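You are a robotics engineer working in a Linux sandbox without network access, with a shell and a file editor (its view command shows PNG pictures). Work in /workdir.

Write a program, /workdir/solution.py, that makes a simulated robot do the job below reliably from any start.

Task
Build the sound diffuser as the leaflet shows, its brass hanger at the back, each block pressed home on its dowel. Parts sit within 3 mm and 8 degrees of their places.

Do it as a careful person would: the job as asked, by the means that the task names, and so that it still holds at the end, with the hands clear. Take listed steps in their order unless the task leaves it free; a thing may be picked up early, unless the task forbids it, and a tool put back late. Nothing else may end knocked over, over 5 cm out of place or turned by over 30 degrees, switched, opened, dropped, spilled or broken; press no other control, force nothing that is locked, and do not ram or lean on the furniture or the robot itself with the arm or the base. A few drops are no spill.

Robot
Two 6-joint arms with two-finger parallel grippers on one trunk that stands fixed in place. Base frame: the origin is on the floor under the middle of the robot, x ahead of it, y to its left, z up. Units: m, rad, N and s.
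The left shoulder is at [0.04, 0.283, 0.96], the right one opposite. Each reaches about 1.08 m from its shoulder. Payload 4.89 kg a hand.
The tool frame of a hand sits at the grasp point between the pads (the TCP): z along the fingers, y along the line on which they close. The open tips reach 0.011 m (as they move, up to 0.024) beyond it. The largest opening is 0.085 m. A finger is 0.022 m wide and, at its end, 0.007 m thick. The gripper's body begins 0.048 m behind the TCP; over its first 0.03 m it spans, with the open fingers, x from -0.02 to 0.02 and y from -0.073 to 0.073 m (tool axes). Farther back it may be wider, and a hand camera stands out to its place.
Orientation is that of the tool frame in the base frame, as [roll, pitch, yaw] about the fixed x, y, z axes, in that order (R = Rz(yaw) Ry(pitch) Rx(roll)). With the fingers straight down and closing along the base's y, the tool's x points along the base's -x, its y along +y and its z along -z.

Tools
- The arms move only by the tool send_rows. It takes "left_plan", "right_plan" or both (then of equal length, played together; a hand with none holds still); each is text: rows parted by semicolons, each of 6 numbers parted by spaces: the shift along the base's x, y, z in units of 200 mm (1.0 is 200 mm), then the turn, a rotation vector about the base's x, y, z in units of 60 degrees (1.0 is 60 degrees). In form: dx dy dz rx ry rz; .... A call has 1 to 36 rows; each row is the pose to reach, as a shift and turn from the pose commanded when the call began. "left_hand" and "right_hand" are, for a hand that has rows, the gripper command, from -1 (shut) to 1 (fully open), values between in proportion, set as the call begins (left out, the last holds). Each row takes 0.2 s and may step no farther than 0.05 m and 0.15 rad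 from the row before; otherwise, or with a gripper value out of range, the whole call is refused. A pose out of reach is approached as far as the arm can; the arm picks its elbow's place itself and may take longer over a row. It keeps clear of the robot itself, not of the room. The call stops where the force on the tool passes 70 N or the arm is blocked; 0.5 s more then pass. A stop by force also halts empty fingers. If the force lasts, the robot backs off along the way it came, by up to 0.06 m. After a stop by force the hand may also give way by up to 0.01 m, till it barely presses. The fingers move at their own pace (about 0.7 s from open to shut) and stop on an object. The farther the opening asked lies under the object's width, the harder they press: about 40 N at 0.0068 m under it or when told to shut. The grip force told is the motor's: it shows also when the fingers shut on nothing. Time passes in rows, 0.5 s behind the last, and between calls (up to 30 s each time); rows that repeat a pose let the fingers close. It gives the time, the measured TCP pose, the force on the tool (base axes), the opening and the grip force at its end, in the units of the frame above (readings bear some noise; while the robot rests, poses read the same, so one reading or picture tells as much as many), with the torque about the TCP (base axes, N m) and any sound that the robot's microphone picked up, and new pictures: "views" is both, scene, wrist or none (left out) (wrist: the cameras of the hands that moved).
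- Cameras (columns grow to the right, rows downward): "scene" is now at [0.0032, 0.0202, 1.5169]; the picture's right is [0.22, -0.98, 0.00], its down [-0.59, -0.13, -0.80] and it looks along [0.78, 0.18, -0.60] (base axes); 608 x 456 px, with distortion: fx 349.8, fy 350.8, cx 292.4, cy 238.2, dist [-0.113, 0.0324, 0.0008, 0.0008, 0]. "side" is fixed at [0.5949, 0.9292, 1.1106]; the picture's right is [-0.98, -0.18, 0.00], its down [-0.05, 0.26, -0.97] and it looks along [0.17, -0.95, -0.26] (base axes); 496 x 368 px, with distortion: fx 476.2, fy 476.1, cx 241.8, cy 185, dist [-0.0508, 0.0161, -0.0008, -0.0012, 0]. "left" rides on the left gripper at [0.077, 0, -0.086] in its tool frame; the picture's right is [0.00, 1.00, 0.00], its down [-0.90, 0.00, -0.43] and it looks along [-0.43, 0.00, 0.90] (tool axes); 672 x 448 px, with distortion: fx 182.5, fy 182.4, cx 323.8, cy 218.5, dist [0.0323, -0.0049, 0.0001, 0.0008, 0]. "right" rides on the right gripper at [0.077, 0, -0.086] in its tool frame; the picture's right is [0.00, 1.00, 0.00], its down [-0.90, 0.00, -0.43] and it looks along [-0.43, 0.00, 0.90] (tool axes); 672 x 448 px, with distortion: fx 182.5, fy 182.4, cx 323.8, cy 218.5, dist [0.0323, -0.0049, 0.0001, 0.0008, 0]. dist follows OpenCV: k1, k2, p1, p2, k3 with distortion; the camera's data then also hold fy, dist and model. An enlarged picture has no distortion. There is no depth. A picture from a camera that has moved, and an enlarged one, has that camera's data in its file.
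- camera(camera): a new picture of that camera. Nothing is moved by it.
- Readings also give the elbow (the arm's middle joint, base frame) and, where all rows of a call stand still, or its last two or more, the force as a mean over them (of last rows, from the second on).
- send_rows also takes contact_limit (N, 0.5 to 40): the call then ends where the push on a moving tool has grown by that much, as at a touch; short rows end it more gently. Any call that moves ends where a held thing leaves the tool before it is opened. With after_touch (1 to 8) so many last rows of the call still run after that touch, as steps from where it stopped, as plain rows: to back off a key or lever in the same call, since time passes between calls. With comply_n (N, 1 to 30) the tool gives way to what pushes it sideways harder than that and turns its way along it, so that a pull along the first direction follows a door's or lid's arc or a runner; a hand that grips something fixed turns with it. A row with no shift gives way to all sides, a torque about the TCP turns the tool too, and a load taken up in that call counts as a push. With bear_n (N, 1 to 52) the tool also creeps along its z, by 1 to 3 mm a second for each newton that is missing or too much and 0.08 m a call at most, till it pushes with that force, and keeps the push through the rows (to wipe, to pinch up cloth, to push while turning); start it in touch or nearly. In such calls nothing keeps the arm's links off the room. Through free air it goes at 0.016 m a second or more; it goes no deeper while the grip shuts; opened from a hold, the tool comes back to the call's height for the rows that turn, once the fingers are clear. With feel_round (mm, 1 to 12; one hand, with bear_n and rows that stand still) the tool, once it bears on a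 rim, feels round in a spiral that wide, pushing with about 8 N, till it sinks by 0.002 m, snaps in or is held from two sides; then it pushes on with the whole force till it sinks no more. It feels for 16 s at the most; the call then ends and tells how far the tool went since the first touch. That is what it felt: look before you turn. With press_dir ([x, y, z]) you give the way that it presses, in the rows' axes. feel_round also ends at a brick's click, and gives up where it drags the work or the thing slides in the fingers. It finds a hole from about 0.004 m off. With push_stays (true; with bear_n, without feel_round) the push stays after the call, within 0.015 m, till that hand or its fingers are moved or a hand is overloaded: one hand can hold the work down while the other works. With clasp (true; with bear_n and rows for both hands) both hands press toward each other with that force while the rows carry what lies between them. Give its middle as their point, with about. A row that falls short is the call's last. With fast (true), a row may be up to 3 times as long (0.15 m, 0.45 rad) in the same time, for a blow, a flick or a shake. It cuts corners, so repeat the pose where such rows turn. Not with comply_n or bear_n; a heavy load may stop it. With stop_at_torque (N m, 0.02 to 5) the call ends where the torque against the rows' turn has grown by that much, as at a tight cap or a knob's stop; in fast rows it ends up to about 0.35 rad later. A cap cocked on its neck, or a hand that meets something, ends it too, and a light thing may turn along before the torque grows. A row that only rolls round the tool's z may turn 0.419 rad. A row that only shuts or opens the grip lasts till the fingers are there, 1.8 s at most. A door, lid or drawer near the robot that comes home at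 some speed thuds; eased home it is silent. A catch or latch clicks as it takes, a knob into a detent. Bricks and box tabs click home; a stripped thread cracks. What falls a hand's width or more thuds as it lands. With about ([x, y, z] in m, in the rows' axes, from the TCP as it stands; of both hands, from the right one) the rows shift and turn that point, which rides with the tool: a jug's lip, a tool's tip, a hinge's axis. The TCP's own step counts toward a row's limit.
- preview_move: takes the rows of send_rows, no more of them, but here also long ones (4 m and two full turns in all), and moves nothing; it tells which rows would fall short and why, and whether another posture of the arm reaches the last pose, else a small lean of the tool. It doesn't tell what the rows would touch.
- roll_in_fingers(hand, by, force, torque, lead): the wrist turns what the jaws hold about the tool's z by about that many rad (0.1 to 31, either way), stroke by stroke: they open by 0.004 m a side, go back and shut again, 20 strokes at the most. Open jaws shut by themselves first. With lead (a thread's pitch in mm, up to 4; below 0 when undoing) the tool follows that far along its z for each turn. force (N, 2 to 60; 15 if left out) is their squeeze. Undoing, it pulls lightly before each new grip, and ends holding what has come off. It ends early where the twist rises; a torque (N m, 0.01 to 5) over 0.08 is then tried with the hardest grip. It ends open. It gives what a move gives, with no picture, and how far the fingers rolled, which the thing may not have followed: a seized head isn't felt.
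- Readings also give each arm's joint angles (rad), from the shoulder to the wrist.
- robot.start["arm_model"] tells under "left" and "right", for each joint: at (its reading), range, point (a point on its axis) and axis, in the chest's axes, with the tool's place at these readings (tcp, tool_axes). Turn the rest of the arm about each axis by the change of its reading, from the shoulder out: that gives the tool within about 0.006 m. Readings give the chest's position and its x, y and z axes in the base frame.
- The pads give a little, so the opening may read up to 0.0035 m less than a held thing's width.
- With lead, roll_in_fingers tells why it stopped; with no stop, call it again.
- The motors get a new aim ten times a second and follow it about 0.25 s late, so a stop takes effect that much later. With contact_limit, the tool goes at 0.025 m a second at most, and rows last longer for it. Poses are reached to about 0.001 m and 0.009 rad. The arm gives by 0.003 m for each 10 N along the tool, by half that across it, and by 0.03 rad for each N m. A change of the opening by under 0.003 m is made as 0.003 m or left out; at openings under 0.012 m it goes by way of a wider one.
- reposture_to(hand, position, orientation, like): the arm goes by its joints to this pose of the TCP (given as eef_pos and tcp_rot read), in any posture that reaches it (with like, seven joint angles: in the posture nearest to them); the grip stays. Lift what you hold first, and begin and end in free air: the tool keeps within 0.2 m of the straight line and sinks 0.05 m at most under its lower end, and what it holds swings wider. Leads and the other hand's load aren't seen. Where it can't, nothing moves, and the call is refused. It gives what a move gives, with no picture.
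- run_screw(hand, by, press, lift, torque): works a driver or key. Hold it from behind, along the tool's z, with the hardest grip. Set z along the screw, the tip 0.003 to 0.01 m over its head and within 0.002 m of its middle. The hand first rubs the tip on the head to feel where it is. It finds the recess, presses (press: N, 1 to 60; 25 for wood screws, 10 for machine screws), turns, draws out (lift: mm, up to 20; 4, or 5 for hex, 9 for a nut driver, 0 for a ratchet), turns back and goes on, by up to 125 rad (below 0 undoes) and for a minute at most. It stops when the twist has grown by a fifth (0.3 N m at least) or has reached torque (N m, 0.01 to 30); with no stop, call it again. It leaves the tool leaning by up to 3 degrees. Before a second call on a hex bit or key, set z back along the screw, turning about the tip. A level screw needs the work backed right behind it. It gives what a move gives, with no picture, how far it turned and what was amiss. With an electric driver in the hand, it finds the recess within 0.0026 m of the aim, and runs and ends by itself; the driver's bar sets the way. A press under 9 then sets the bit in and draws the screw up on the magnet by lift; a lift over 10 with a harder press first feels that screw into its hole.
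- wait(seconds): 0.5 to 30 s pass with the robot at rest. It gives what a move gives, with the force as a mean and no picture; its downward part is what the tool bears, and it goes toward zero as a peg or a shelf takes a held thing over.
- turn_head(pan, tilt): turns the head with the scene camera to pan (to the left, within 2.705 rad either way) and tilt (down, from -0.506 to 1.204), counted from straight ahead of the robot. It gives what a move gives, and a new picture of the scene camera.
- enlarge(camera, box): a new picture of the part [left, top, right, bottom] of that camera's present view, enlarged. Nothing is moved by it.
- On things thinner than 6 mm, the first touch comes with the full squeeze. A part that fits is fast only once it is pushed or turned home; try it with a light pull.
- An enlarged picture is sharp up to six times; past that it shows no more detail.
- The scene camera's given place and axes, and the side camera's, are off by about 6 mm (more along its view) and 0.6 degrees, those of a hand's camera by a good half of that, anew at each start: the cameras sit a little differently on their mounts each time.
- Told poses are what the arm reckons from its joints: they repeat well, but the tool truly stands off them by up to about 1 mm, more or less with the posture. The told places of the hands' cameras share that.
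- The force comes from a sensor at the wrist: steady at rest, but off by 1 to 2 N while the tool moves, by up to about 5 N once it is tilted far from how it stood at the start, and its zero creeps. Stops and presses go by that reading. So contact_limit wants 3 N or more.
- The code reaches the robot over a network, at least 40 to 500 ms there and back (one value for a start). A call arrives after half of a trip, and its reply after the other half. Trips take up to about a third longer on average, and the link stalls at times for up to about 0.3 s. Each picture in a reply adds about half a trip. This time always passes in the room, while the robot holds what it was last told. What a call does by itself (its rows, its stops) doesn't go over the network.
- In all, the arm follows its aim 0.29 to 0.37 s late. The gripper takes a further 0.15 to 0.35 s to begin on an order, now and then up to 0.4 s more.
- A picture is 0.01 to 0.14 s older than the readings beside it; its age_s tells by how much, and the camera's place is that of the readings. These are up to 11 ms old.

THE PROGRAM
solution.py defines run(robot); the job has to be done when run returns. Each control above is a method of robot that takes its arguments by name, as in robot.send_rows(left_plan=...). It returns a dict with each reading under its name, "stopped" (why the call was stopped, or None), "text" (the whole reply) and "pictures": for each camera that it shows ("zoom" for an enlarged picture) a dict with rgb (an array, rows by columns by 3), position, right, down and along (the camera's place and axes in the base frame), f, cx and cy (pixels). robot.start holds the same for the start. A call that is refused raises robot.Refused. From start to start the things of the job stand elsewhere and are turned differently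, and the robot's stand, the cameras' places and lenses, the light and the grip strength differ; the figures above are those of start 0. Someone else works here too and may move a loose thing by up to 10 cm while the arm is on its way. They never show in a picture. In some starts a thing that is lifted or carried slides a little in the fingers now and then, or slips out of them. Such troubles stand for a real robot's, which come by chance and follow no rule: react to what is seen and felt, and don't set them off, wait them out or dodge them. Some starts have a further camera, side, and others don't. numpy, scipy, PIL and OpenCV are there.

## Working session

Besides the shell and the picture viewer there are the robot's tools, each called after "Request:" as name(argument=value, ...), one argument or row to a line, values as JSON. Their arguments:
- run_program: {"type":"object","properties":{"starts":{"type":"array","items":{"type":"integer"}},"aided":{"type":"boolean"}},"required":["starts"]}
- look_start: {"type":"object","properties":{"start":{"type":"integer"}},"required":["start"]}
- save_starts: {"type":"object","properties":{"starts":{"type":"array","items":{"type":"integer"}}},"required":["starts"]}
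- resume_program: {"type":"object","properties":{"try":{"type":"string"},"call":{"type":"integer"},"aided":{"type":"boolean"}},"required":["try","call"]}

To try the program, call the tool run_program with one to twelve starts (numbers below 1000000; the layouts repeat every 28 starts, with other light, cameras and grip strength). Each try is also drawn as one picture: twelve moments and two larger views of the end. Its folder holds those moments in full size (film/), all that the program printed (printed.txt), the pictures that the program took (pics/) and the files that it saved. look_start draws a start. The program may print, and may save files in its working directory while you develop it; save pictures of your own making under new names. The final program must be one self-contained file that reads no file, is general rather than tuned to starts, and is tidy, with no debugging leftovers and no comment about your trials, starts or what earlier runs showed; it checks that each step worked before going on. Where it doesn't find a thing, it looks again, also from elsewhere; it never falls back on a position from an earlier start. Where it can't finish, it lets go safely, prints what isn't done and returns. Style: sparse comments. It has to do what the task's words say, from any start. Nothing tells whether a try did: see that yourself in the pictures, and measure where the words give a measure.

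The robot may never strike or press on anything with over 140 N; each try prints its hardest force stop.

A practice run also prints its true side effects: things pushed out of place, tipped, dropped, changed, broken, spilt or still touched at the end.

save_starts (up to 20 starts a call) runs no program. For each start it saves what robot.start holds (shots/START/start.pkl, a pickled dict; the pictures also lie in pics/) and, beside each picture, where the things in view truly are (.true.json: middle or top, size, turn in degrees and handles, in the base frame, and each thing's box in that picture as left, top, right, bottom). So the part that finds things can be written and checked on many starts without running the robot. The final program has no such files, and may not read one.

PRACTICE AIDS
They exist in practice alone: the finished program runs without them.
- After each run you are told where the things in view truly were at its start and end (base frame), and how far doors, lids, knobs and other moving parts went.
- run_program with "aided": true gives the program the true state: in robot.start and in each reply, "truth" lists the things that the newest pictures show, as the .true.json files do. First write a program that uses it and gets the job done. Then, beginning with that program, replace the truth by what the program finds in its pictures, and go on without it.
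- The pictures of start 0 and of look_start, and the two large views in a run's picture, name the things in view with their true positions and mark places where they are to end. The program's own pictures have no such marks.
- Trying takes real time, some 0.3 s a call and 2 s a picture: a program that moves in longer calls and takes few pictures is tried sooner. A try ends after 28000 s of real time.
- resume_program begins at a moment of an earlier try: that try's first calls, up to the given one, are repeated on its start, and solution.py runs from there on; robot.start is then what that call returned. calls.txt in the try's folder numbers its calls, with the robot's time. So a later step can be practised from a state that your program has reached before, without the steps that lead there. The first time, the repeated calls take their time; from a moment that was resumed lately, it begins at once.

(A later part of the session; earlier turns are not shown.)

View /workdir/runs/019_start70/film.png

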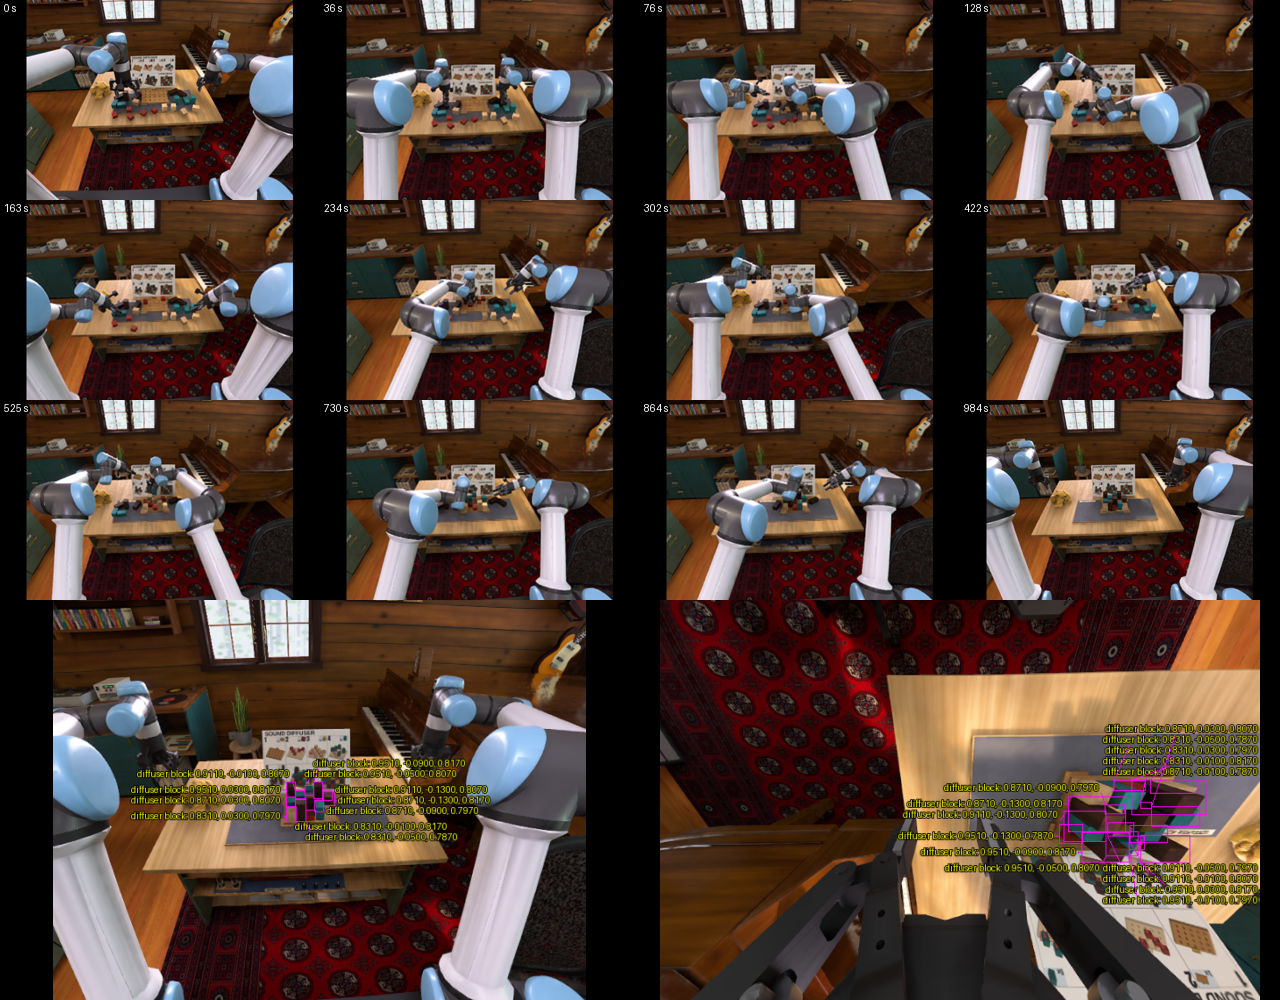

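```bash
cd /workdir && cat parts/a_base.py parts/b_view.py
```

```text
"""Builds the sound diffuser: reads the leaflet, finds the blocks, stands them up and presses them on."""
import collections
import copy
import functools
import itertools

import cv2
import numpy as np
from scipy.optimize import least_squares, linear_sum_assignment
from scipy.spatial.transform import Rotation

X, Y, Z = np.eye(3)
HANDS = ("left", "right")


def unit(v):
    v = np.asarray(v, float)
    return v / np.maximum(np.linalg.norm(v, axis=-1, keepdims=True), 1e-12)


def dot(a, b):
    return np.sum(a * b, axis=-1)


def rot(vector):
    return Rotation.from_rotvec(vector).as_matrix()


def rotvec(matrix):
    return Rotation.from_matrix(matrix).as_rotvec()


def pose(R=np.eye(3), p=(0, 0, 0)):
    T = np.zeros((*np.broadcast_shapes(np.shape(R)[:-2], np.shape(p)[:-1]), 4, 4))
    T[..., :3, :3], T[..., :3, 3], T[..., 3, 3] = R, p, 1
    return T


def inv(T):
    return np.linalg.inv(T)


def apply(T, points):
    return np.asarray(points) @ T[:3, :3].T + T[:3, 3]


def shifted(T, shift):
    T = T.copy()
    T[..., :3, 3] += shift
    return T


def nudged(T, step):
    """T shifted by step[:3] and turned about its own origin by step[3:], both in the outer frame."""
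    return pose(rot(step[3:6]) @ T[:3, :3], T[:3, 3] + step[:3])


def between(A, B, s):
    return pose(rot(s * rotvec(B[:3, :3] @ A[:3, :3].T)) @ A[:3, :3], (1 - s) * A[:3, 3] + s * B[:3, 3])


def gap(A, B):
    return np.linalg.norm(A[:3, 3] - B[:3, 3]), np.linalg.norm(rotvec(B[:3, :3] @ A[:3, :3].T))


def angle_about(axis, a, b):
    return np.arctan2(dot(axis, np.cross(a, b)), dot(a, b) - dot(a, axis) * dot(b, axis))


def level(T):
    return pose(rot(angle_about(Z, X, T[:3, 0]) * Z), T[:3, 3])


def tool_down(p, lean=0.0, heading=0.0, roll=0.0):
    """Tool pose whose fingers lean from straight down toward the heading, rolled about their own line."""
    return pose(rot(heading * Z) @ rot(-lean * Y) @ np.diag([-1.0, 1, -1]) @ rot(roll * Z), p)


class Kinematics:
    """Closed-form kinematics of one arm, in the posture that it starts in."""

    def __init__(self, model, chest):
        keep = [i for i, axis in enumerate(model["axis"]) if np.any(axis)]
        self.at = np.array(model["at"])[keep]
        self.range = np.array(model["range"])[keep]
        self.axis = unit(np.array(model["axis"])[keep] @ chest[:3, :3].T)
        self.point = apply(chest, np.array(model["point"])[keep])
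        axes = Rotation.from_matrix(np.array(model["tool_axes"]).T).as_matrix()
        self.tool = chest @ pose(axes, model["tcp"])
        z = self.tool[:3, 2]
        self.hand = (self.tool[:3, 3] - self.point[4]) @ z
        knuckle = self.tool[:3, 3] - self.hand * z
        self.normal = unit(self.axis[1] * np.sign(self.axis[1] @ Y) * [1, 1, 0])
        self.base = np.r_[self.point[0, :2], self.point[1, 2]]
        self.side = (knuckle - self.base) @ self.normal
        self.offset = (knuckle - self.point[4]) @ unit(np.cross(z, self.normal))
        flat = np.array([np.cross(self.normal, Z), Z])
        self.upper = np.linalg.norm(flat @ (self.point[2] - self.point[1]))
        self.fore = np.linalg.norm(flat @ (self.point[3] - self.point[2]))
        self.fore_side = (self.point[3] - self.base) @ self.normal
        self.sign = np.sign([self.axis[0] @ Z, *(self.axis[1:4] @ self.normal),
                             self.axis[4] @ np.cross(z, self.normal), self.axis[5] @ z])
        self.zero = self._angles(self.tool)[0]

    def _angles(self, T):
        z, knuckle = T[..., :3, 2], T[..., :3, 3] - self.hand * T[..., :3, 2]
        d = knuckle - self.base
        swing = np.arctan2(d[..., 1], d[..., 0]) - np.arcsin(
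            np.clip(self.side / np.hypot(d[..., 0], d[..., 1]), -1, 1))
        out = np.stack([np.cos(swing), np.sin(swing), 0 * swing], -1)
        normal = np.cross(Z, out)
        link = unit(np.cross(z, normal))
        wrist = knuckle - self.offset * link
        r, h = dot(wrist - self.base, out), (wrist - self.base)[..., 2]
        span = np.hypot(r, h)
        bend = np.arccos(np.clip((span ** 2 - self.upper ** 2 - self.fore ** 2) / (2 * self.upper * self.fore), -1, 1))
        lift = np.arctan2(r, h) - np.arctan2(self.fore * np.sin(bend), self.upper + self.fore * np.cos(bend))
        pitch = np.arctan2(dot(link, out), link[..., 2]) - lift - bend
        angles = np.stack([swing, lift, bend, pitch, angle_about(link, normal, z),
                           angle_about(z, link, T[..., :3, 0])], -1)
        elbow = self.base + self.upper * (np.sin(lift)[..., None] * out + np.cos(lift)[..., None] * Z)
        fore_end = wrist + (self.fore_side - self.side) * normal
        return angles, self.upper + self.fore - span, (elbow, fore_end, wrist, knuckle)

    def solve(self, T, reserve=0.012):
        """Joint angles, whether they are reached with some reserve, and the points of the arm's links."""
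        angles, spare, links = self._angles(T)
        q = self.at + self.sign * (angles - self.zero)
        middle = self.range.mean(1)
        q = (q - middle + np.pi) % (2 * np.pi) - np.pi + middle
        inside = np.all((q > self.range[:, 0] + 0.08) & (q < self.range[:, 1] - 0.08), axis=-1)
        return q, inside & (spare > reserve) & (np.abs(np.sin(angles[..., 4])) > 0.4), links

    def forward(self, q):
        T = np.tile(np.eye(4), (len(q), 1, 1))
        for axis, point, turn in zip(self.axis, self.point, (q - self.at).T):
            R = rot(turn[:, None] * axis)
            T = T @ pose(R, point - R @ point)
        return T @ self.tool


CORNERS = np.array(list(itertools.product((-1, 1), repeat=3)), float)


class View:
    """An undistorted picture with its camera's pose."""

    def __init__(self, picture, mount=np.eye(4), hidden=()):
        self.image = np.asarray(picture["rgb"], np.float32)
        axes = np.array([picture["right"], picture["down"], picture["along"]]).T
        self.told = pose(Rotation.from_matrix(axes).as_matrix(), picture["position"])
        self.T = self.told @ mount
        self.f = picture["f"]
        self.centre = np.array([picture["cx"], picture["cy"]])
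        self.hidden = list(hidden)

    @property
    def eye(self):
        return self.T[:3, 3]

    def moved(self, motion):
        view = copy.copy(self)
        view.T, view.hidden = motion @ self.T, [(motion @ T, half) for T, half in self.hidden]
        return view

    def shrunk(self, factor):
        """A coarser copy, in which a rough guess already meets the edges."""
        view = self.moved(np.eye(4))
        view.image = cv2.resize(self.image, None, fx=1 / factor, fy=1 / factor, interpolation=cv2.INTER_AREA)
        view.f, view.centre = self.f / factor, (self.centre + 0.5) / factor - 0.5
        for cached in ("tint", "strokes", "grain"):
            vars(view).pop(cached, None)
        return view

    def project(self, points):
        q = (points - self.eye) @ self.T[:3, :3]
        return self.centre + self.f * q[..., :2] / np.maximum(q[..., 2:], 1e-3)

    def inside(self, uv, margin=2):
        h, w = self.image.shape[:2]
        return np.all((uv > margin) & (uv < [w - 1 - margin, h - 1 - margin]), axis=-1)

    def sample(self, uv, image=None):
        image = self.image if image is None else image
        flat = np.clip(uv, -9, 9999).reshape(-1, 2).astype(np.float32)
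        grid = np.vstack([flat, np.zeros((1024 - len(flat) % 1024, 2), np.float32)]).reshape(-1, 1024, 2)
        out = cv2.remap(image, grid, None, cv2.INTER_LINEAR, borderMode=cv2.BORDER_REPLICATE)
        return out.reshape(-1, *image.shape[2:])[:len(flat)].reshape(*uv.shape[:-1], *image.shape[2:])

    def sees(self, points, boxes=()):
        """Which points lie in the picture with no box (pose, half size) in front of them."""
        seen = self.inside(self.project(points)).ravel()
        rays = (points - self.eye).reshape(-1, 3)
        directions = unit(rays)
        for T, half in [*boxes, *self.hidden]:
            offset = T[:3, 3] - self.eye
            close = seen & (directions @ offset * np.abs(directions @ offset) > offset @ offset - half @ half)
            if close.any():
                start, ray = -offset @ T[:3, :3], rays[close] @ T[:3, :3] + 1e-12
                a, b = (-half - start) / ray, (half - start) / ray
                near, far = np.minimum(a, b).max(-1), np.maximum(a, b).min(-1)
                seen[close] = ~((near < far) & (far > 0) & (near < 0.995))
        return seen.reshape(points.shape[:-1])

    def tint(self):
        """How much each pixel looks like each kind of block."""
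        r, g, b = np.moveaxis(np.log(cv2.GaussianBlur(self.image, (0, 0), 1) + 8), -1, 0)
        red, yellow = r - g, g - b

        def over(value, limit, soft=0.08):
            return np.clip((value - limit) / soft + 0.5, 0, 1)

        natural = over(red, 0.04) * over(0.55, red) * over(yellow, np.maximum(0.14, red - 0.08)) * over(g, 3.4, 0.4)
        brown = (over(red, np.minimum(0.13, 0.2 * g - 0.55)) * over(0.72, red, 0.15)
                 * over(red - yellow, 0.25 * (g - 4.3)) * over(4.9, g, 0.3))
        return np.stack([over(red, 0.66, 0.15), natural, over(-0.25, red, 0.15), brown], -1)

    def strokes(self):
        """Straight edges beside a block's colour: the rays to their ends, and the colours."""
        detector = cv2.createLineSegmentDetector(cv2.LSD_REFINE_STD, 0.8, 0.7, 1.2)
        found = [detector.detect(np.uint8(np.clip(np.log(self.image[..., c] / 25 + 1) * 105, 0, 255)))[0] for c in (0, 2)]
        ends = np.concatenate([f for f in found if f is not None] + [np.zeros((0, 1, 4))]).reshape(-1, 2, 2)
        ends = ends[np.linalg.norm(ends[:, 1] - ends[:, 0], axis=1) > 14]
        twin = np.linalg.norm(ends.mean(1)[:, None] - ends.mean(1), axis=-1) < 2
        ends = ends[~np.tril(twin, -1).any(1)]
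        normal = unit(ends[:, 1] - ends[:, 0]) @ [[0, 3], [-3, 0]]
        along = np.einsum("sk,nkd->nsd", [[0.75, 0.25], [0.5, 0.5], [0.25, 0.75]], ends)
        tints = np.maximum(*(self.sample(along + side * normal[:, None], self.tint).mean(1) for side in (1, -1))) > 0.5
        rays = np.concatenate([(ends - self.centre) / self.f, np.ones((len(ends), 2, 1))], -1)
        return rays[tints.any(1)], tints[tints.any(1)]

    def grain(self):
        """The colour structure tensor: its trace and its two oriented parts."""
        down, right = np.gradient(cv2.GaussianBlur(np.log(self.image + 25), (0, 0), 0.7), axis=(0, 1))
        xx, yy, xy = dot(right, right), dot(down, down), dot(right, down)
        return cv2.GaussianBlur(np.stack([xx + yy, xx - yy, 2 * xy], -1), (0, 0), 0.8)

    def edginess(self, points, directions):
        """How well the picture shows an edge of that direction at each point, from -1 to 1."""
        uv = self.project(points)
        along = unit(self.project(points + 0.001 * directions) - uv)
        grain = self.sample(uv, self.grain)
        u, v = along[..., 0], along[..., 1]
        return (grain[..., 1] * (v * v - u * u) - grain[..., 2] * 2 * u * v) / (grain[..., 0] + 0.0005)

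    def profiles(self, segments, offsets):
        """Colour steps across each segment at the given pixel offsets, and the segments' normals."""
        a, b = self.project(segments[:, 0]), self.project(segments[:, 1])
        normal = unit(b - a) @ [[0, 1], [-1, 0]]
        along = a[:, None] + np.linspace(0.08, 0.92, 7)[:, None] * (b - a)[:, None]
        points = along[:, :, None] + offsets[:, None, :, None] * normal[:, None, None]
        colour = self.sample(points).mean(1)
        step = np.linalg.norm(colour[:, 2:] - colour[:, :-2], axis=-1)
        return step, colour[:, 1:-1].mean(-1), (a + b) / 2, normal

    def find_edges(self, segments, reach):
        """For each segment the likeliest picture edge within reach (m): point, normal and contrast."""
        scale = self.f / ((segments.mean(1) - self.eye) @ self.T[:3, 2])
        grid = np.arange(-9, 10)
        spacing = np.maximum(reach * scale / 7, 0.6)
        step, light, middle, normal = self.profiles(segments, spacing[:, None] * grid)
        peak = (step[:, 1:-1] >= step[:, :-2]) & (step[:, 1:-1] >= step[:, 2:])
        contrast = step[:, 1:-1] / (light[:, 1:-1] + 30)
        k = np.argmax(peak * np.sqrt(contrast) * np.exp(-0.5 * (grid[2:-2] / 5.0) ** 2), axis=1)
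        rows = np.arange(len(k))
        lo, top, hi = step[rows, k], step[rows, k + 1], step[rows, k + 2]
        offset = (grid[2:-2][k] + np.clip(0.5 * (hi - lo) / (2 * top - lo - hi + 1e-6), -0.5, 0.5)) * spacing
        return middle + offset[:, None] * normal, normal, contrast[rows, k] * peak[rows, k], scale


def box_segments(half, length=0.01):
    """Short pieces of a box's edges, with the normals of the two faces that meet at each."""
    segments, normals = [], []
    for axis in range(3):
        u, v = np.eye(3)[[(axis + 1) % 3, (axis + 2) % 3]]
        cuts = np.linspace(-half[axis] + 0.001, half[axis] - 0.001, max(2, round(2 * half[axis] / length)) + 1)
        for su, sv in itertools.product((-1, 1), repeat=2):
            points = (su * u + sv * v) * half + cuts[:, None] * np.eye(3)[axis]
            segments.append(np.stack([points[:-1], points[1:]], 1))
            normals.append(np.tile([su * u, sv * v], (len(cuts) - 1, 1, 1)))
    return np.concatenate(segments), np.concatenate(normals)


def facing(segments, normals, eye):
    """How squarely each of a segment's two faces is turned to the eye."""
    return dot(normals, unit(eye - segments.mean(1))[:, None])


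def fit_edges(sights, place, start, prior, reaches):
    """Finds the parameters that lay model segments on picture edges.

    sights(x) lists (view, model segments) that are visible, place(x, view, points) gives their pixels,
    and prior holds each parameter's spread. Returns the parameters, their covariance and the share of
    the segments that lie on an edge.
    """
    x, covariance, share = np.array(start, float), np.diag(np.square(prior)), 0.0
    for reach in reaches:
        found = []
        for view, local, world in sights(x):
            if len(local):
                found.append((view, local.mean(1), *view.find_edges(world, reach)))
        if not found:
            break

        def misses(x):
            return np.concatenate([dot(place(x, v, p) - at, n) / s for v, p, at, n, _, s in found])

        contrast, scale = (np.concatenate([f[i] for f in found]) for i in (4, 5))
        noise = np.hypot(0.25 / scale, 0.00008)
        trust = np.clip(contrast / 0.08, 0, 1) ** 2 / noise ** 2
        width = np.maximum(0.3 * reach, 2 * noise)
        miss = misses(x)
        J = np.stack([(misses(x + 1e-5 * e) - miss) / 1e-5 for e in np.eye(len(x))], 1)
        for _ in range(4):
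            weight = trust / (1 + (miss / width) ** 2) ** 2
            covariance = np.linalg.inv(J.T @ (J * weight[:, None]) + np.diag(np.power(prior, -2.0)))
            step = -covariance @ (J.T @ (weight * miss) + (x - start) / np.square(prior))
            x, miss = x + step, miss + J @ step
        share = np.mean(np.clip(contrast / 0.05, 0, 1) * (np.abs(miss) < np.maximum(3 * noise, 0.0005)))
    return x, covariance, share
```

```bash
cd /workdir && cat parts/c_robot.py parts/d_board.py
```

```text
CAMERA = pose(rot([-0.3487, -0.3487, 1.5427]), [0.077, 0, -0.086])
OPEN, ROOM, SLIDE = 0.048, 0.015, 0.008
GIVE = 0.0009  # m that the arm yields for each newton, at most


class Trouble(Exception):
    """A step didn't go as planned."""


def box(low, high, T=np.eye(4)):
    low, high = np.array(low, float), np.array(high, float)
    return T @ pose(p=(low + high) / 2), np.abs(high - low) / 2


def fingertip(opening):
    """How far the finger tips stand beyond the TCP at this opening."""
    return np.sqrt(0.0575 ** 2 - (opening / 2 - 0.0057) ** 2) - 0.033


def tip_corners(tools, opening):
    corners = [[-0.011, 0, fingertip(opening)], [0.011, 0, fingertip(opening)]]
    return tools[..., None, :3, 3] + corners @ np.swapaxes(tools[..., :3, :3], -1, -2)


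def raised(tools, height):
    """Tool poses lifted in the plane of the pads."""
    return shifted(tools, height * unit(Z - tools[..., 2:3, 1] * tools[..., :3, 1]))


def gripper_boxes(opening):
    """The hand in its tool frame: two pads first, then the rest of the fingers, the body and the camera."""
    w, tip = opening / 2, fingertip(opening)
    fingers = [([-0.011, w, tip - 0.038], [0.011, w + 0.007, tip]),
               ([-0.008, w + 0.006, tip - 0.045], [0.008, w + 0.014, tip - 0.006]),
               ([-0.0195, w, tip - 0.06], [0.0195, w + 0.011, tip - 0.037]),
               ([-0.015, w, tip - 0.075], [0.015, w + 0.033, tip - 0.042])]
    boxes = [box(np.multiply(a, [1, s, 1]), np.multiply(b, [1, s, 1])) for a, b in fingers for s in (1, -1)]
    return boxes + [box([-0.02, -0.073, -0.1], [0.02, 0.073, -0.048]),
                    box([-0.038, -0.038, -0.29], [0.038, 0.038, -0.098]),
                    box([-0.055, -0.02, -0.12], [-0.03, 0.02, -0.08]),
                    box([-0.016, -0.016, -0.028], [0.016, 0.016, 0.001], CAMERA)]


def link_box(a, b, radius):
    along = unit(b - a)
    across = unit(np.cross(along, [0.02, 0.03, 1]))
    half = np.linalg.norm(b - a, axis=-1)[..., None] / 2 * X + radius
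    return pose(np.stack([along, across, np.cross(along, across)], -1), (a + b) / 2), half


def clearance(boxes, obstacles, cap=0.03):
    """The least gap (up to cap) of each box, given as arrays of poses and half sizes, to the obstacles."""
    A, half = boxes[0].reshape(-1, 4, 4), np.broadcast_to(boxes[1], (*boxes[0].shape[:-2], 3)).reshape(-1, 3)
    gaps = np.full(len(A), cap)
    if len(obstacles) and len(A):
        B, other = (np.array(part) for part in zip(*obstacles))
        bounds = [dot(np.abs(T[:, :3, :3]), h[:, None]) for T, h in ((A, half), (B, other))]
        near = np.abs(A[:, None, :3, 3] - B[:, :3, 3]) < bounds[0][:, None] + bounds[1] + cap
        i, j = np.nonzero(near.all(-1))
        a, b = A[i, :3, :3].transpose(0, 2, 1), B[j, :3, :3].transpose(0, 2, 1)
        axes = np.concatenate([a, b, unit(np.cross(a[:, :, None], b[:, None]).reshape(-1, 9, 3) + 1e-9)], 1)
        apart = (np.abs(dot(axes, (A[i, :3, 3] - B[j, :3, 3])[:, None]))
                 - dot(np.abs(axes @ A[i, :3, :3]), half[i, None]) - dot(np.abs(axes @ B[j, :3, :3]), other[j, None]))
        np.minimum.at(gaps, i, apart.max(1))
    return gaps.reshape(boxes[0].shape[:-2])


class Hand:
    def __init__(self, name, start):
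        self.name = name
        self.side = 1 if name == "left" else -1
        self.kin = Kinematics(start["arm_model"][name], pose(np.array(start["chest axes"]).T, start["chest position"]))
        self.park = tool_down([0.76, 0.45 * self.side, 1.05])
        self.held, self.grasp = None, None
        self.read(start)
        self.aim = self.now

    def read(self, reply):
        turn = Rotation.from_euler("xyz", reply[self.name + "_tcp_rot"]).as_matrix()
        self.now = pose(turn, reply[self.name + "_eef_pos"])
        self.opening = reply[self.name + "_opening"]
        self.force = np.array(reply[self.name + "_force"])

    def shape(self, poses, opening=None):
        """Boxes of the hand at these poses and of its wrist and forearm."""
        local, half = (np.array(part) for part in zip(*gripper_boxes(self.opening if opening is None else opening)))
        elbow, fore_end, wrist, knuckle = self.kin.solve(poses)[2]
        links = [link_box(wrist, knuckle, 0.046), link_box(fore_end, wrist, 0.048), link_box(elbow, fore_end, 0.042)]
        return (np.concatenate([poses[:, None] @ local, np.stack([T for T, _ in links], 1)], 1),
                np.concatenate([np.tile(half, (len(poses), 1, 1)), np.stack([h for _, h in links], 1)], 1))

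    def boxes(self, at=None, margin=0.0):
        T, half = self.shape((self.now if at is None else at)[None])
        return list(zip(T[0], half[0] + margin))

    def leeway(self, poses, obstacles):
        """The gap that the arm and what it holds keep from the obstacles at each pose."""
        gaps = clearance(self.shape(poses), obstacles, 0.02).min(1)
        for sag in (0, SLIDE) if self.held else ():
            gaps = np.minimum(gaps, clearance((shifted(poses @ inv(self.grasp), -sag * Z), self.held.half), obstacles))
        return gaps

    def swing(self, start, goal, rise=0.0):
        """Poses from start to goal with the joints turning evenly, arched up by about rise."""
        a, b = self.kin.solve(np.array([start, goal]))[0]
        s = np.linspace(0, 1, 8 + int(np.abs(b - a).max() / 0.03 + gap(start, goal)[0] / 0.01 + rise / 0.005))[:, None]
        arch = np.sqrt(np.clip(np.sin(np.pi * s), 0, 1)) * rise / 0.8 * self.kin.sign * [0, -1, 0, 1, 0, 0]
        return self.kin.forward(a + s * (b - a) + arch)

    def route(self, goal, obstacles, cruise):
        """Rows that go up, across and down to the goal with enough room; an empty hand keeps above cruise."""
        if np.all(np.less(gap(self.aim, goal), (0.001, 0.01))):
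            return [goal]
        columns = []
        for end in (self.aim, goal):
            column = np.array([raised(end, height) for height in np.arange(0, 0.2, 0.01)])
            column = column[:1 + np.argmin(np.r_[self.kin.solve(column[1:])[1], False])]
            T, half = self.shape(column)
            low = (T[..., 2, 3] - dot(np.abs(T[..., 2, :3]), half)).min(1) < cruise
            column = column[0 if self.held else low[:-1].sum():]
            columns.append(column[np.minimum(self.leeway(column, obstacles), ROOM).argmax():])
        best = (-np.inf, None)
        for lift, rise in ((0, 0), (0.03, 0), (0.03, 0.03), (0.06, 0.03), (0.06, 0.07), (0.1, 0.07), (0.13, 0.15)):
            level = min(column[0, 2, 3] for column in columns) + lift
            tops = [column[min(np.searchsorted(column[:, 2, 3], level), len(column) - 1)] for column in columns]
            path = self.swing(*tops, rise)
            gaps = self.leeway(path, obstacles)
            if gaps.min() > best[0]:
                best = (gaps.min(), [tops[0], *path[1:-1], tops[1]])
            if gaps.min() > min(ROOM, gaps[0], gaps[-1]) - 0.003:
                break
        path = best[1]
        up = thin_out(self.aim, path[:1], 0.032) + path[:1] if gap(self.aim, path[0])[0] > 0.001 else []
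        down = path[-1:] + thin_out(path[-1], [goal], 0.032) if gap(goal, path[-1])[0] > 0.001 else []
        return up + thin_out(path[0], path[1:]) + down


def thin_out(start, path, stride=0.047):
    """The fewest of a dense path's poses that keep every row within its limits."""
    rows, last = [start], start
    for T in path:
        distance, angle = gap(rows[-1], T)
        if (distance > stride or angle > 0.142) and last is not rows[-1]:
            rows.append(last)
            distance, angle = gap(last, T)
        if distance > stride or angle > 0.142:
            count, first = 1 + int(max(distance / stride, angle / 0.142)), rows[-1]
            rows += [between(first, T, (i + 1) / count) for i in range(count - 1)]
        last = T
    return rows[1:] + [last]


class Body:
    """The robot's two hands and its cameras."""

    def __init__(self, robot):
        self.robot = robot
        self.hands = [Hand(name, robot.start) for name in HANDS]
        self.raw = dict(robot.start["pictures"])
        self.mounts = {camera: np.eye(4) for camera in (None, *self.hands)}
        self.heard = ""

    def other(self, hand):
        return self.hands[hand is self.hands[0]]

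    def send(self, plans, grips=None, **options):
        """Plays rows of poses for each hand in plans; returns why it stopped early, or None."""
        count = max(len(rows) for rows in plans.values())
        orders = {hand.name + "_hand": float(np.clip(width / 0.0425 - 1, -1, 1)) for hand, width in (grips or {}).items()}
        for first in range(0, count, 36):
            for hand, rows in plans.items():
                part = np.array((rows + rows[-1:] * count)[first:min(first + 36, count)])
                shift = (part[:, :3, 3] - hand.aim[:3, 3]) / 0.2
                turn = rotvec(part[:, :3, :3] @ hand.aim[:3, :3].T) / (np.pi / 3)
                orders[hand.name + "_plan"] = ";".join(" ".join(f"{v:.5f}" for v in row) for row in np.hstack([shift, turn]))
                hand.aim = part[-1]
            reply = self.robot.send_rows(**orders, **options)
            self.heard += str(reply.get("heard", ""))
            for hand in self.hands:
                hand.read(reply)
            if reply["stopped"]:
                for hand in plans:
                    hand.aim = hand.now
                return reply["stopped"]
        return None

    def together(self, plans):
        """The plans, one of them delayed if need be so that the arms keep apart; None if no delay will do."""
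        left, right = (hand.shape(np.array([hand.aim, *plans[hand]])) for hand in self.hands)
        counts = np.array([len(plans[hand]) for hand in self.hands])

        @functools.cache
        def apart(i, j):
            return clearance((left[0][i], left[1][i]), list(zip(right[0][j], right[1][j]))).min()

        need = min(0.025, apart(0, 0) - 0.003)
        for delays in ((0, 0), (0, 5), (5, 0), (0, counts[0]), (counts[1], 0)):
            if all(apart(*np.clip(step - np.array(delays), 0, counts)) > need for step in range(max(counts + delays) + 1)):
                return {hand: [hand.aim] * delay + plans[hand] for hand, delay in zip(self.hands, delays)}
        return None

    def travel(self, hand, goal, obstacles, cruise, aside=None):
        """Takes a hand to the goal through free air, and the other one to aside or else out of its way."""
        other = self.other(hand)
        rows = hand.route(goal, obstacles, cruise)
        for place in (other.aim if aside is None else aside, other.park):
            plans = self.together({hand: rows, other: other.route(place, obstacles, cruise)})
            if plans:
                break
        else:
            raise Trouble("the arms are in each other's way")
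        stopped = self.send(plans)
        if stopped:
            raise Trouble(f"a move was stopped ({stopped})")
        for each in self.hands:
            astray = np.any(np.greater(gap(each.aim, each.now), (0.0013, 0.013)))
            each.aim = between(each.aim, each.now, 1 if astray else 0.15)

    def move(self, hand, *goals, **options):
        """A straight move through the goals."""
        rows = [hand.aim]
        for goal in goals:
            rows += thin_out(rows[-1], [goal], 0.02)
        return self.send({hand: rows[1:]}, **options)

    def push(self, hand, force):
        """Presses straight down with about that force and eases off again."""
        rows = [shifted(hand.aim, -depth * Z) for depth in np.linspace(0, force * GIVE, 10)[1:]]
        if not self.send({hand: rows}, contact_limit=force):
            self.move(hand, hand.now)

    def grip(self, hand, width):
        self.send({hand: [hand.aim]}, {hand: width})

    def turn_head(self, target):
        offset = target - self.raw["scene"]["position"]
        reply = self.robot.turn_head(pan=float(np.arctan2(offset[1], offset[0])),
                                     tilt=float(np.arctan2(-offset[2], np.hypot(*offset[:2]))))
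        self.raw["scene"] = reply["pictures"]["scene"]

    def look(self, hand, points=None, frame=None):
        """An enlarged picture by a hand's camera (the head's with no hand) of these points or of a frame."""
        name = hand.name if hand else "scene"
        raw = self.raw[name]
        size = np.array(raw["rgb"].shape[1::-1], float)
        if frame is None:
            q = apply(inv(hand.now @ CAMERA if hand else View(raw).T), points)
            q = np.clip(q[:, :2] / np.maximum(q[:, 2:], 0.02), -1.9, 1.9)
            square = dot(q, q)[:, None]
            uv = [raw["cx"], raw["cy"]] + raw["f"] * q * (1 + raw["dist"][0] * square + raw["dist"][1] * square ** 2)
            low, high = np.clip(uv.min(0), 0, size), np.clip(uv.max(0), 0, size)
            half = size / 2 * np.clip(((high - low + 8) / size).max(), 1 / 6, 1)
            middle = np.clip((low + high) / 2, half, size - half)
            frame = [*(middle - half), *(middle + half)]
        picture = self.robot.enlarge(camera=name, box=[int(round(v)) for v in frame])["pictures"]["zoom"]
        hidden = [part for each in self.hands for part in each.boxes(margin=0.0015)[:9 if each is hand else None]]
        view = View(picture, self.mounts[hand], hidden)
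        view.hand = hand
        return view


PITCH, DOWEL_RADIUS, DOWEL_HEIGHT = 0.04, 0.004, 0.014
DOWELS = np.array([[(1.5 - row) * PITCH, (2 - column) * PITCH, 0] for row in range(4) for column in range(5)])
BOARD_HALF = np.array([0.086, 0.112, 0.009])
MOUNT_SPREAD = [0.0025, 0.0025, 0.005, 0.005, 0.005, 0.005]


def board_segments(eye):
    """Outlines of the dowels and of the board's top, in the board's frame, as seen from the eye."""
    near = unit((eye - DOWELS) * [1, 1, 0])

    def rim(degrees, height, radius=DOWEL_RADIUS):
        angle = np.radians(degrees)
        return DOWELS + radius * (np.cos(angle) * near + np.sin(angle) * np.cross(Z, near)) + height * Z

    pieces = [(rim(side, 0.001), rim(side, 0.011)) for side in (90, -90)]
    pieces += [(rim(a, 0), rim(a + 35, 0)) for a in (-35, 0)]
    pieces += [(rim(a, DOWEL_HEIGHT, 0.003), rim(a + 35, DOWEL_HEIGHT, 0.003)) for a in (145, 180)]
    segments, normals = box_segments(BOARD_HALF, 0.007)
    top = segments[np.any(normals[..., 2] > 0, axis=1)] - BOARD_HALF[2] * Z
    return np.concatenate([*(np.stack(piece, 1) for piece in pieces), top])


def spot_board(view, around, span=0.36):
    """The board pose whose grid of dowels best matches the picture's small busy spots, and its score."""
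    busy = np.hypot(*np.gradient(cv2.GaussianBlur(np.log(view.image.mean(-1) + 20), (0, 0), 0.7)))
    kernel = np.zeros((61, 81), np.float32)
    kernel[::10, ::10] = -1 / 43
    kernel[::20, ::20] = 1 / 20
    steps = np.arange(-span - 0.1, span + 0.1, 0.002)
    grid = np.stack(np.broadcast_arrays(steps[:, None], steps, DOWEL_HEIGHT / 2), -1)
    best = (-1.0, None)
    for lift, turn in itertools.product(np.arange(-0.09, 0.1, 0.03), np.arange(-0.3, 0.31, 0.06)):
        T = pose(rot(turn * Z), around + lift * Z)
        uv = view.project(apply(T, grid))
        level = np.log(cv2.GaussianBlur(view.sample(uv, busy), (0, 0), 1.7) + 0.004)
        level = 0.6 * np.tanh((level - cv2.blur(level, (20, 20))) / 0.6) * view.inside(uv)
        score = cv2.filter2D(level, -1, kernel)[50:-50, 50:-50]
        at = np.unravel_index(score.argmax(), score.shape)
        if score[at] > best[0]:
            best = (score[at], T @ pose(p=[*steps[np.add(at, 50)], 0]))
    return best[1], best[0]


def best_shifts(view, segments, span, depth=0.0, count=1):
    """The distinct shifts across (and along) the line of sight that lay the most segments on edges."""
    ray = segments.mean((0, 1)) - view.eye
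    right = unit(np.cross(view.T[:3, 1], ray))
    steps = np.arange(-round(span / 0.0012), round(span / 0.0012) + 1) * 0.0012
    depths = np.arange(-round(depth / 0.02), round(depth / 0.02) + 1) * 0.02
    shifts = np.array(list(itertools.product(steps, steps, depths))) @ [right, unit(np.cross(ray, right)), ray]
    score = view.edginess(segments.mean(1) + shifts[:, None], unit(segments[:, 1] - segments[:, 0])).mean(1)
    best = []
    while len(best) < count and score.max() > -1:
        best.append(shifts[score.argmax()])
        score[np.linalg.norm(np.cross(shifts - best[-1], unit(ray)), axis=1) < 0.002] = -1
    return best


def board_marks(view, board, placed=(), boxes=()):
    """The edges of the board, its dowels and its blocks that the view sees, in the board's frame."""
    screens = [*boxes, *(block.box for block in placed)]
    dowels = apply(board, board_segments(apply(inv(board), view.eye)))
    blocks = [outline(view, block.kind, block.T, screens)[2] for block in placed]
    return apply(inv(board), np.concatenate([dowels[view.sees(dowels.mean(1), screens)], *blocks]))


def fit_board(view, guess, prior, span, depth=0.0, marks=None):
    """The board's pose as this view sees it, with its covariance and the number of edges that agree."""
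    def visible(T):
        local = board_marks(view, T) if marks is None else marks[view.sees(apply(T, marks.mean(1)))]
        return view, local, apply(T, local)

    def fit(T):
        x, covariance, share = fit_edges(lambda x: [visible(nudged(T, x))],
                                         lambda x, v, p: v.project(apply(nudged(T, x), p)),
                                         np.zeros(6), prior, (0.003, 0.002, 0.0015, 0.001, 0.001))
        return nudged(T, x), covariance, share * len(visible(T)[1])

    if len(visible(guess)[1]) < 20:
        return guess, np.diag(np.square(prior)), 0
    return max((fit(shifted(guess, shift)) for shift in best_shifts(view, visible(guess)[2], span, depth, 6)),
               key=lambda result: result[2])


def calibrate(sightings, guess, felt=None):
    """The level board pose and the cameras' mounts that best explain the sightings and the felt height."""
    cameras = list(dict.fromkeys(view.hand for view, _, _ in sightings))
    spread = np.r_[1, 1, 1, 1, np.outer([1 if hand else 2 for hand in cameras], MOUNT_SPREAD).ravel()]

    def unpack(x):
        mounts = {hand: nudged(np.eye(4), x[4 + 6 * i:10 + 6 * i]) for i, hand in enumerate(cameras)}
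        return nudged(level(guess), [*x[:3], 0, 0, x[3]]), mounts

    def misses(x):
        board, mounts = unpack(x)
        out = [x / spread, [] if felt is None else [(board[2, 3] - felt) / 0.0004]]
        for view, seen, covariance in sightings:
            T = view.T @ inv(view.told @ mounts[view.hand]) @ board
            miss = np.r_[T[:3, 3] - seen[:3, 3], rotvec(T[:3, :3] @ seen[:3, :3].T)]
            total = 4 * covariance + np.diag(np.repeat([0.0006, 0.0015], 3) ** 2)
            out.append(np.linalg.solve(np.linalg.cholesky(total), miss))
        return np.concatenate(out)

    return unpack(least_squares(misses, np.zeros(len(spread)), x_scale=0.003, loss="soft_l1", f_scale=2).x)
```

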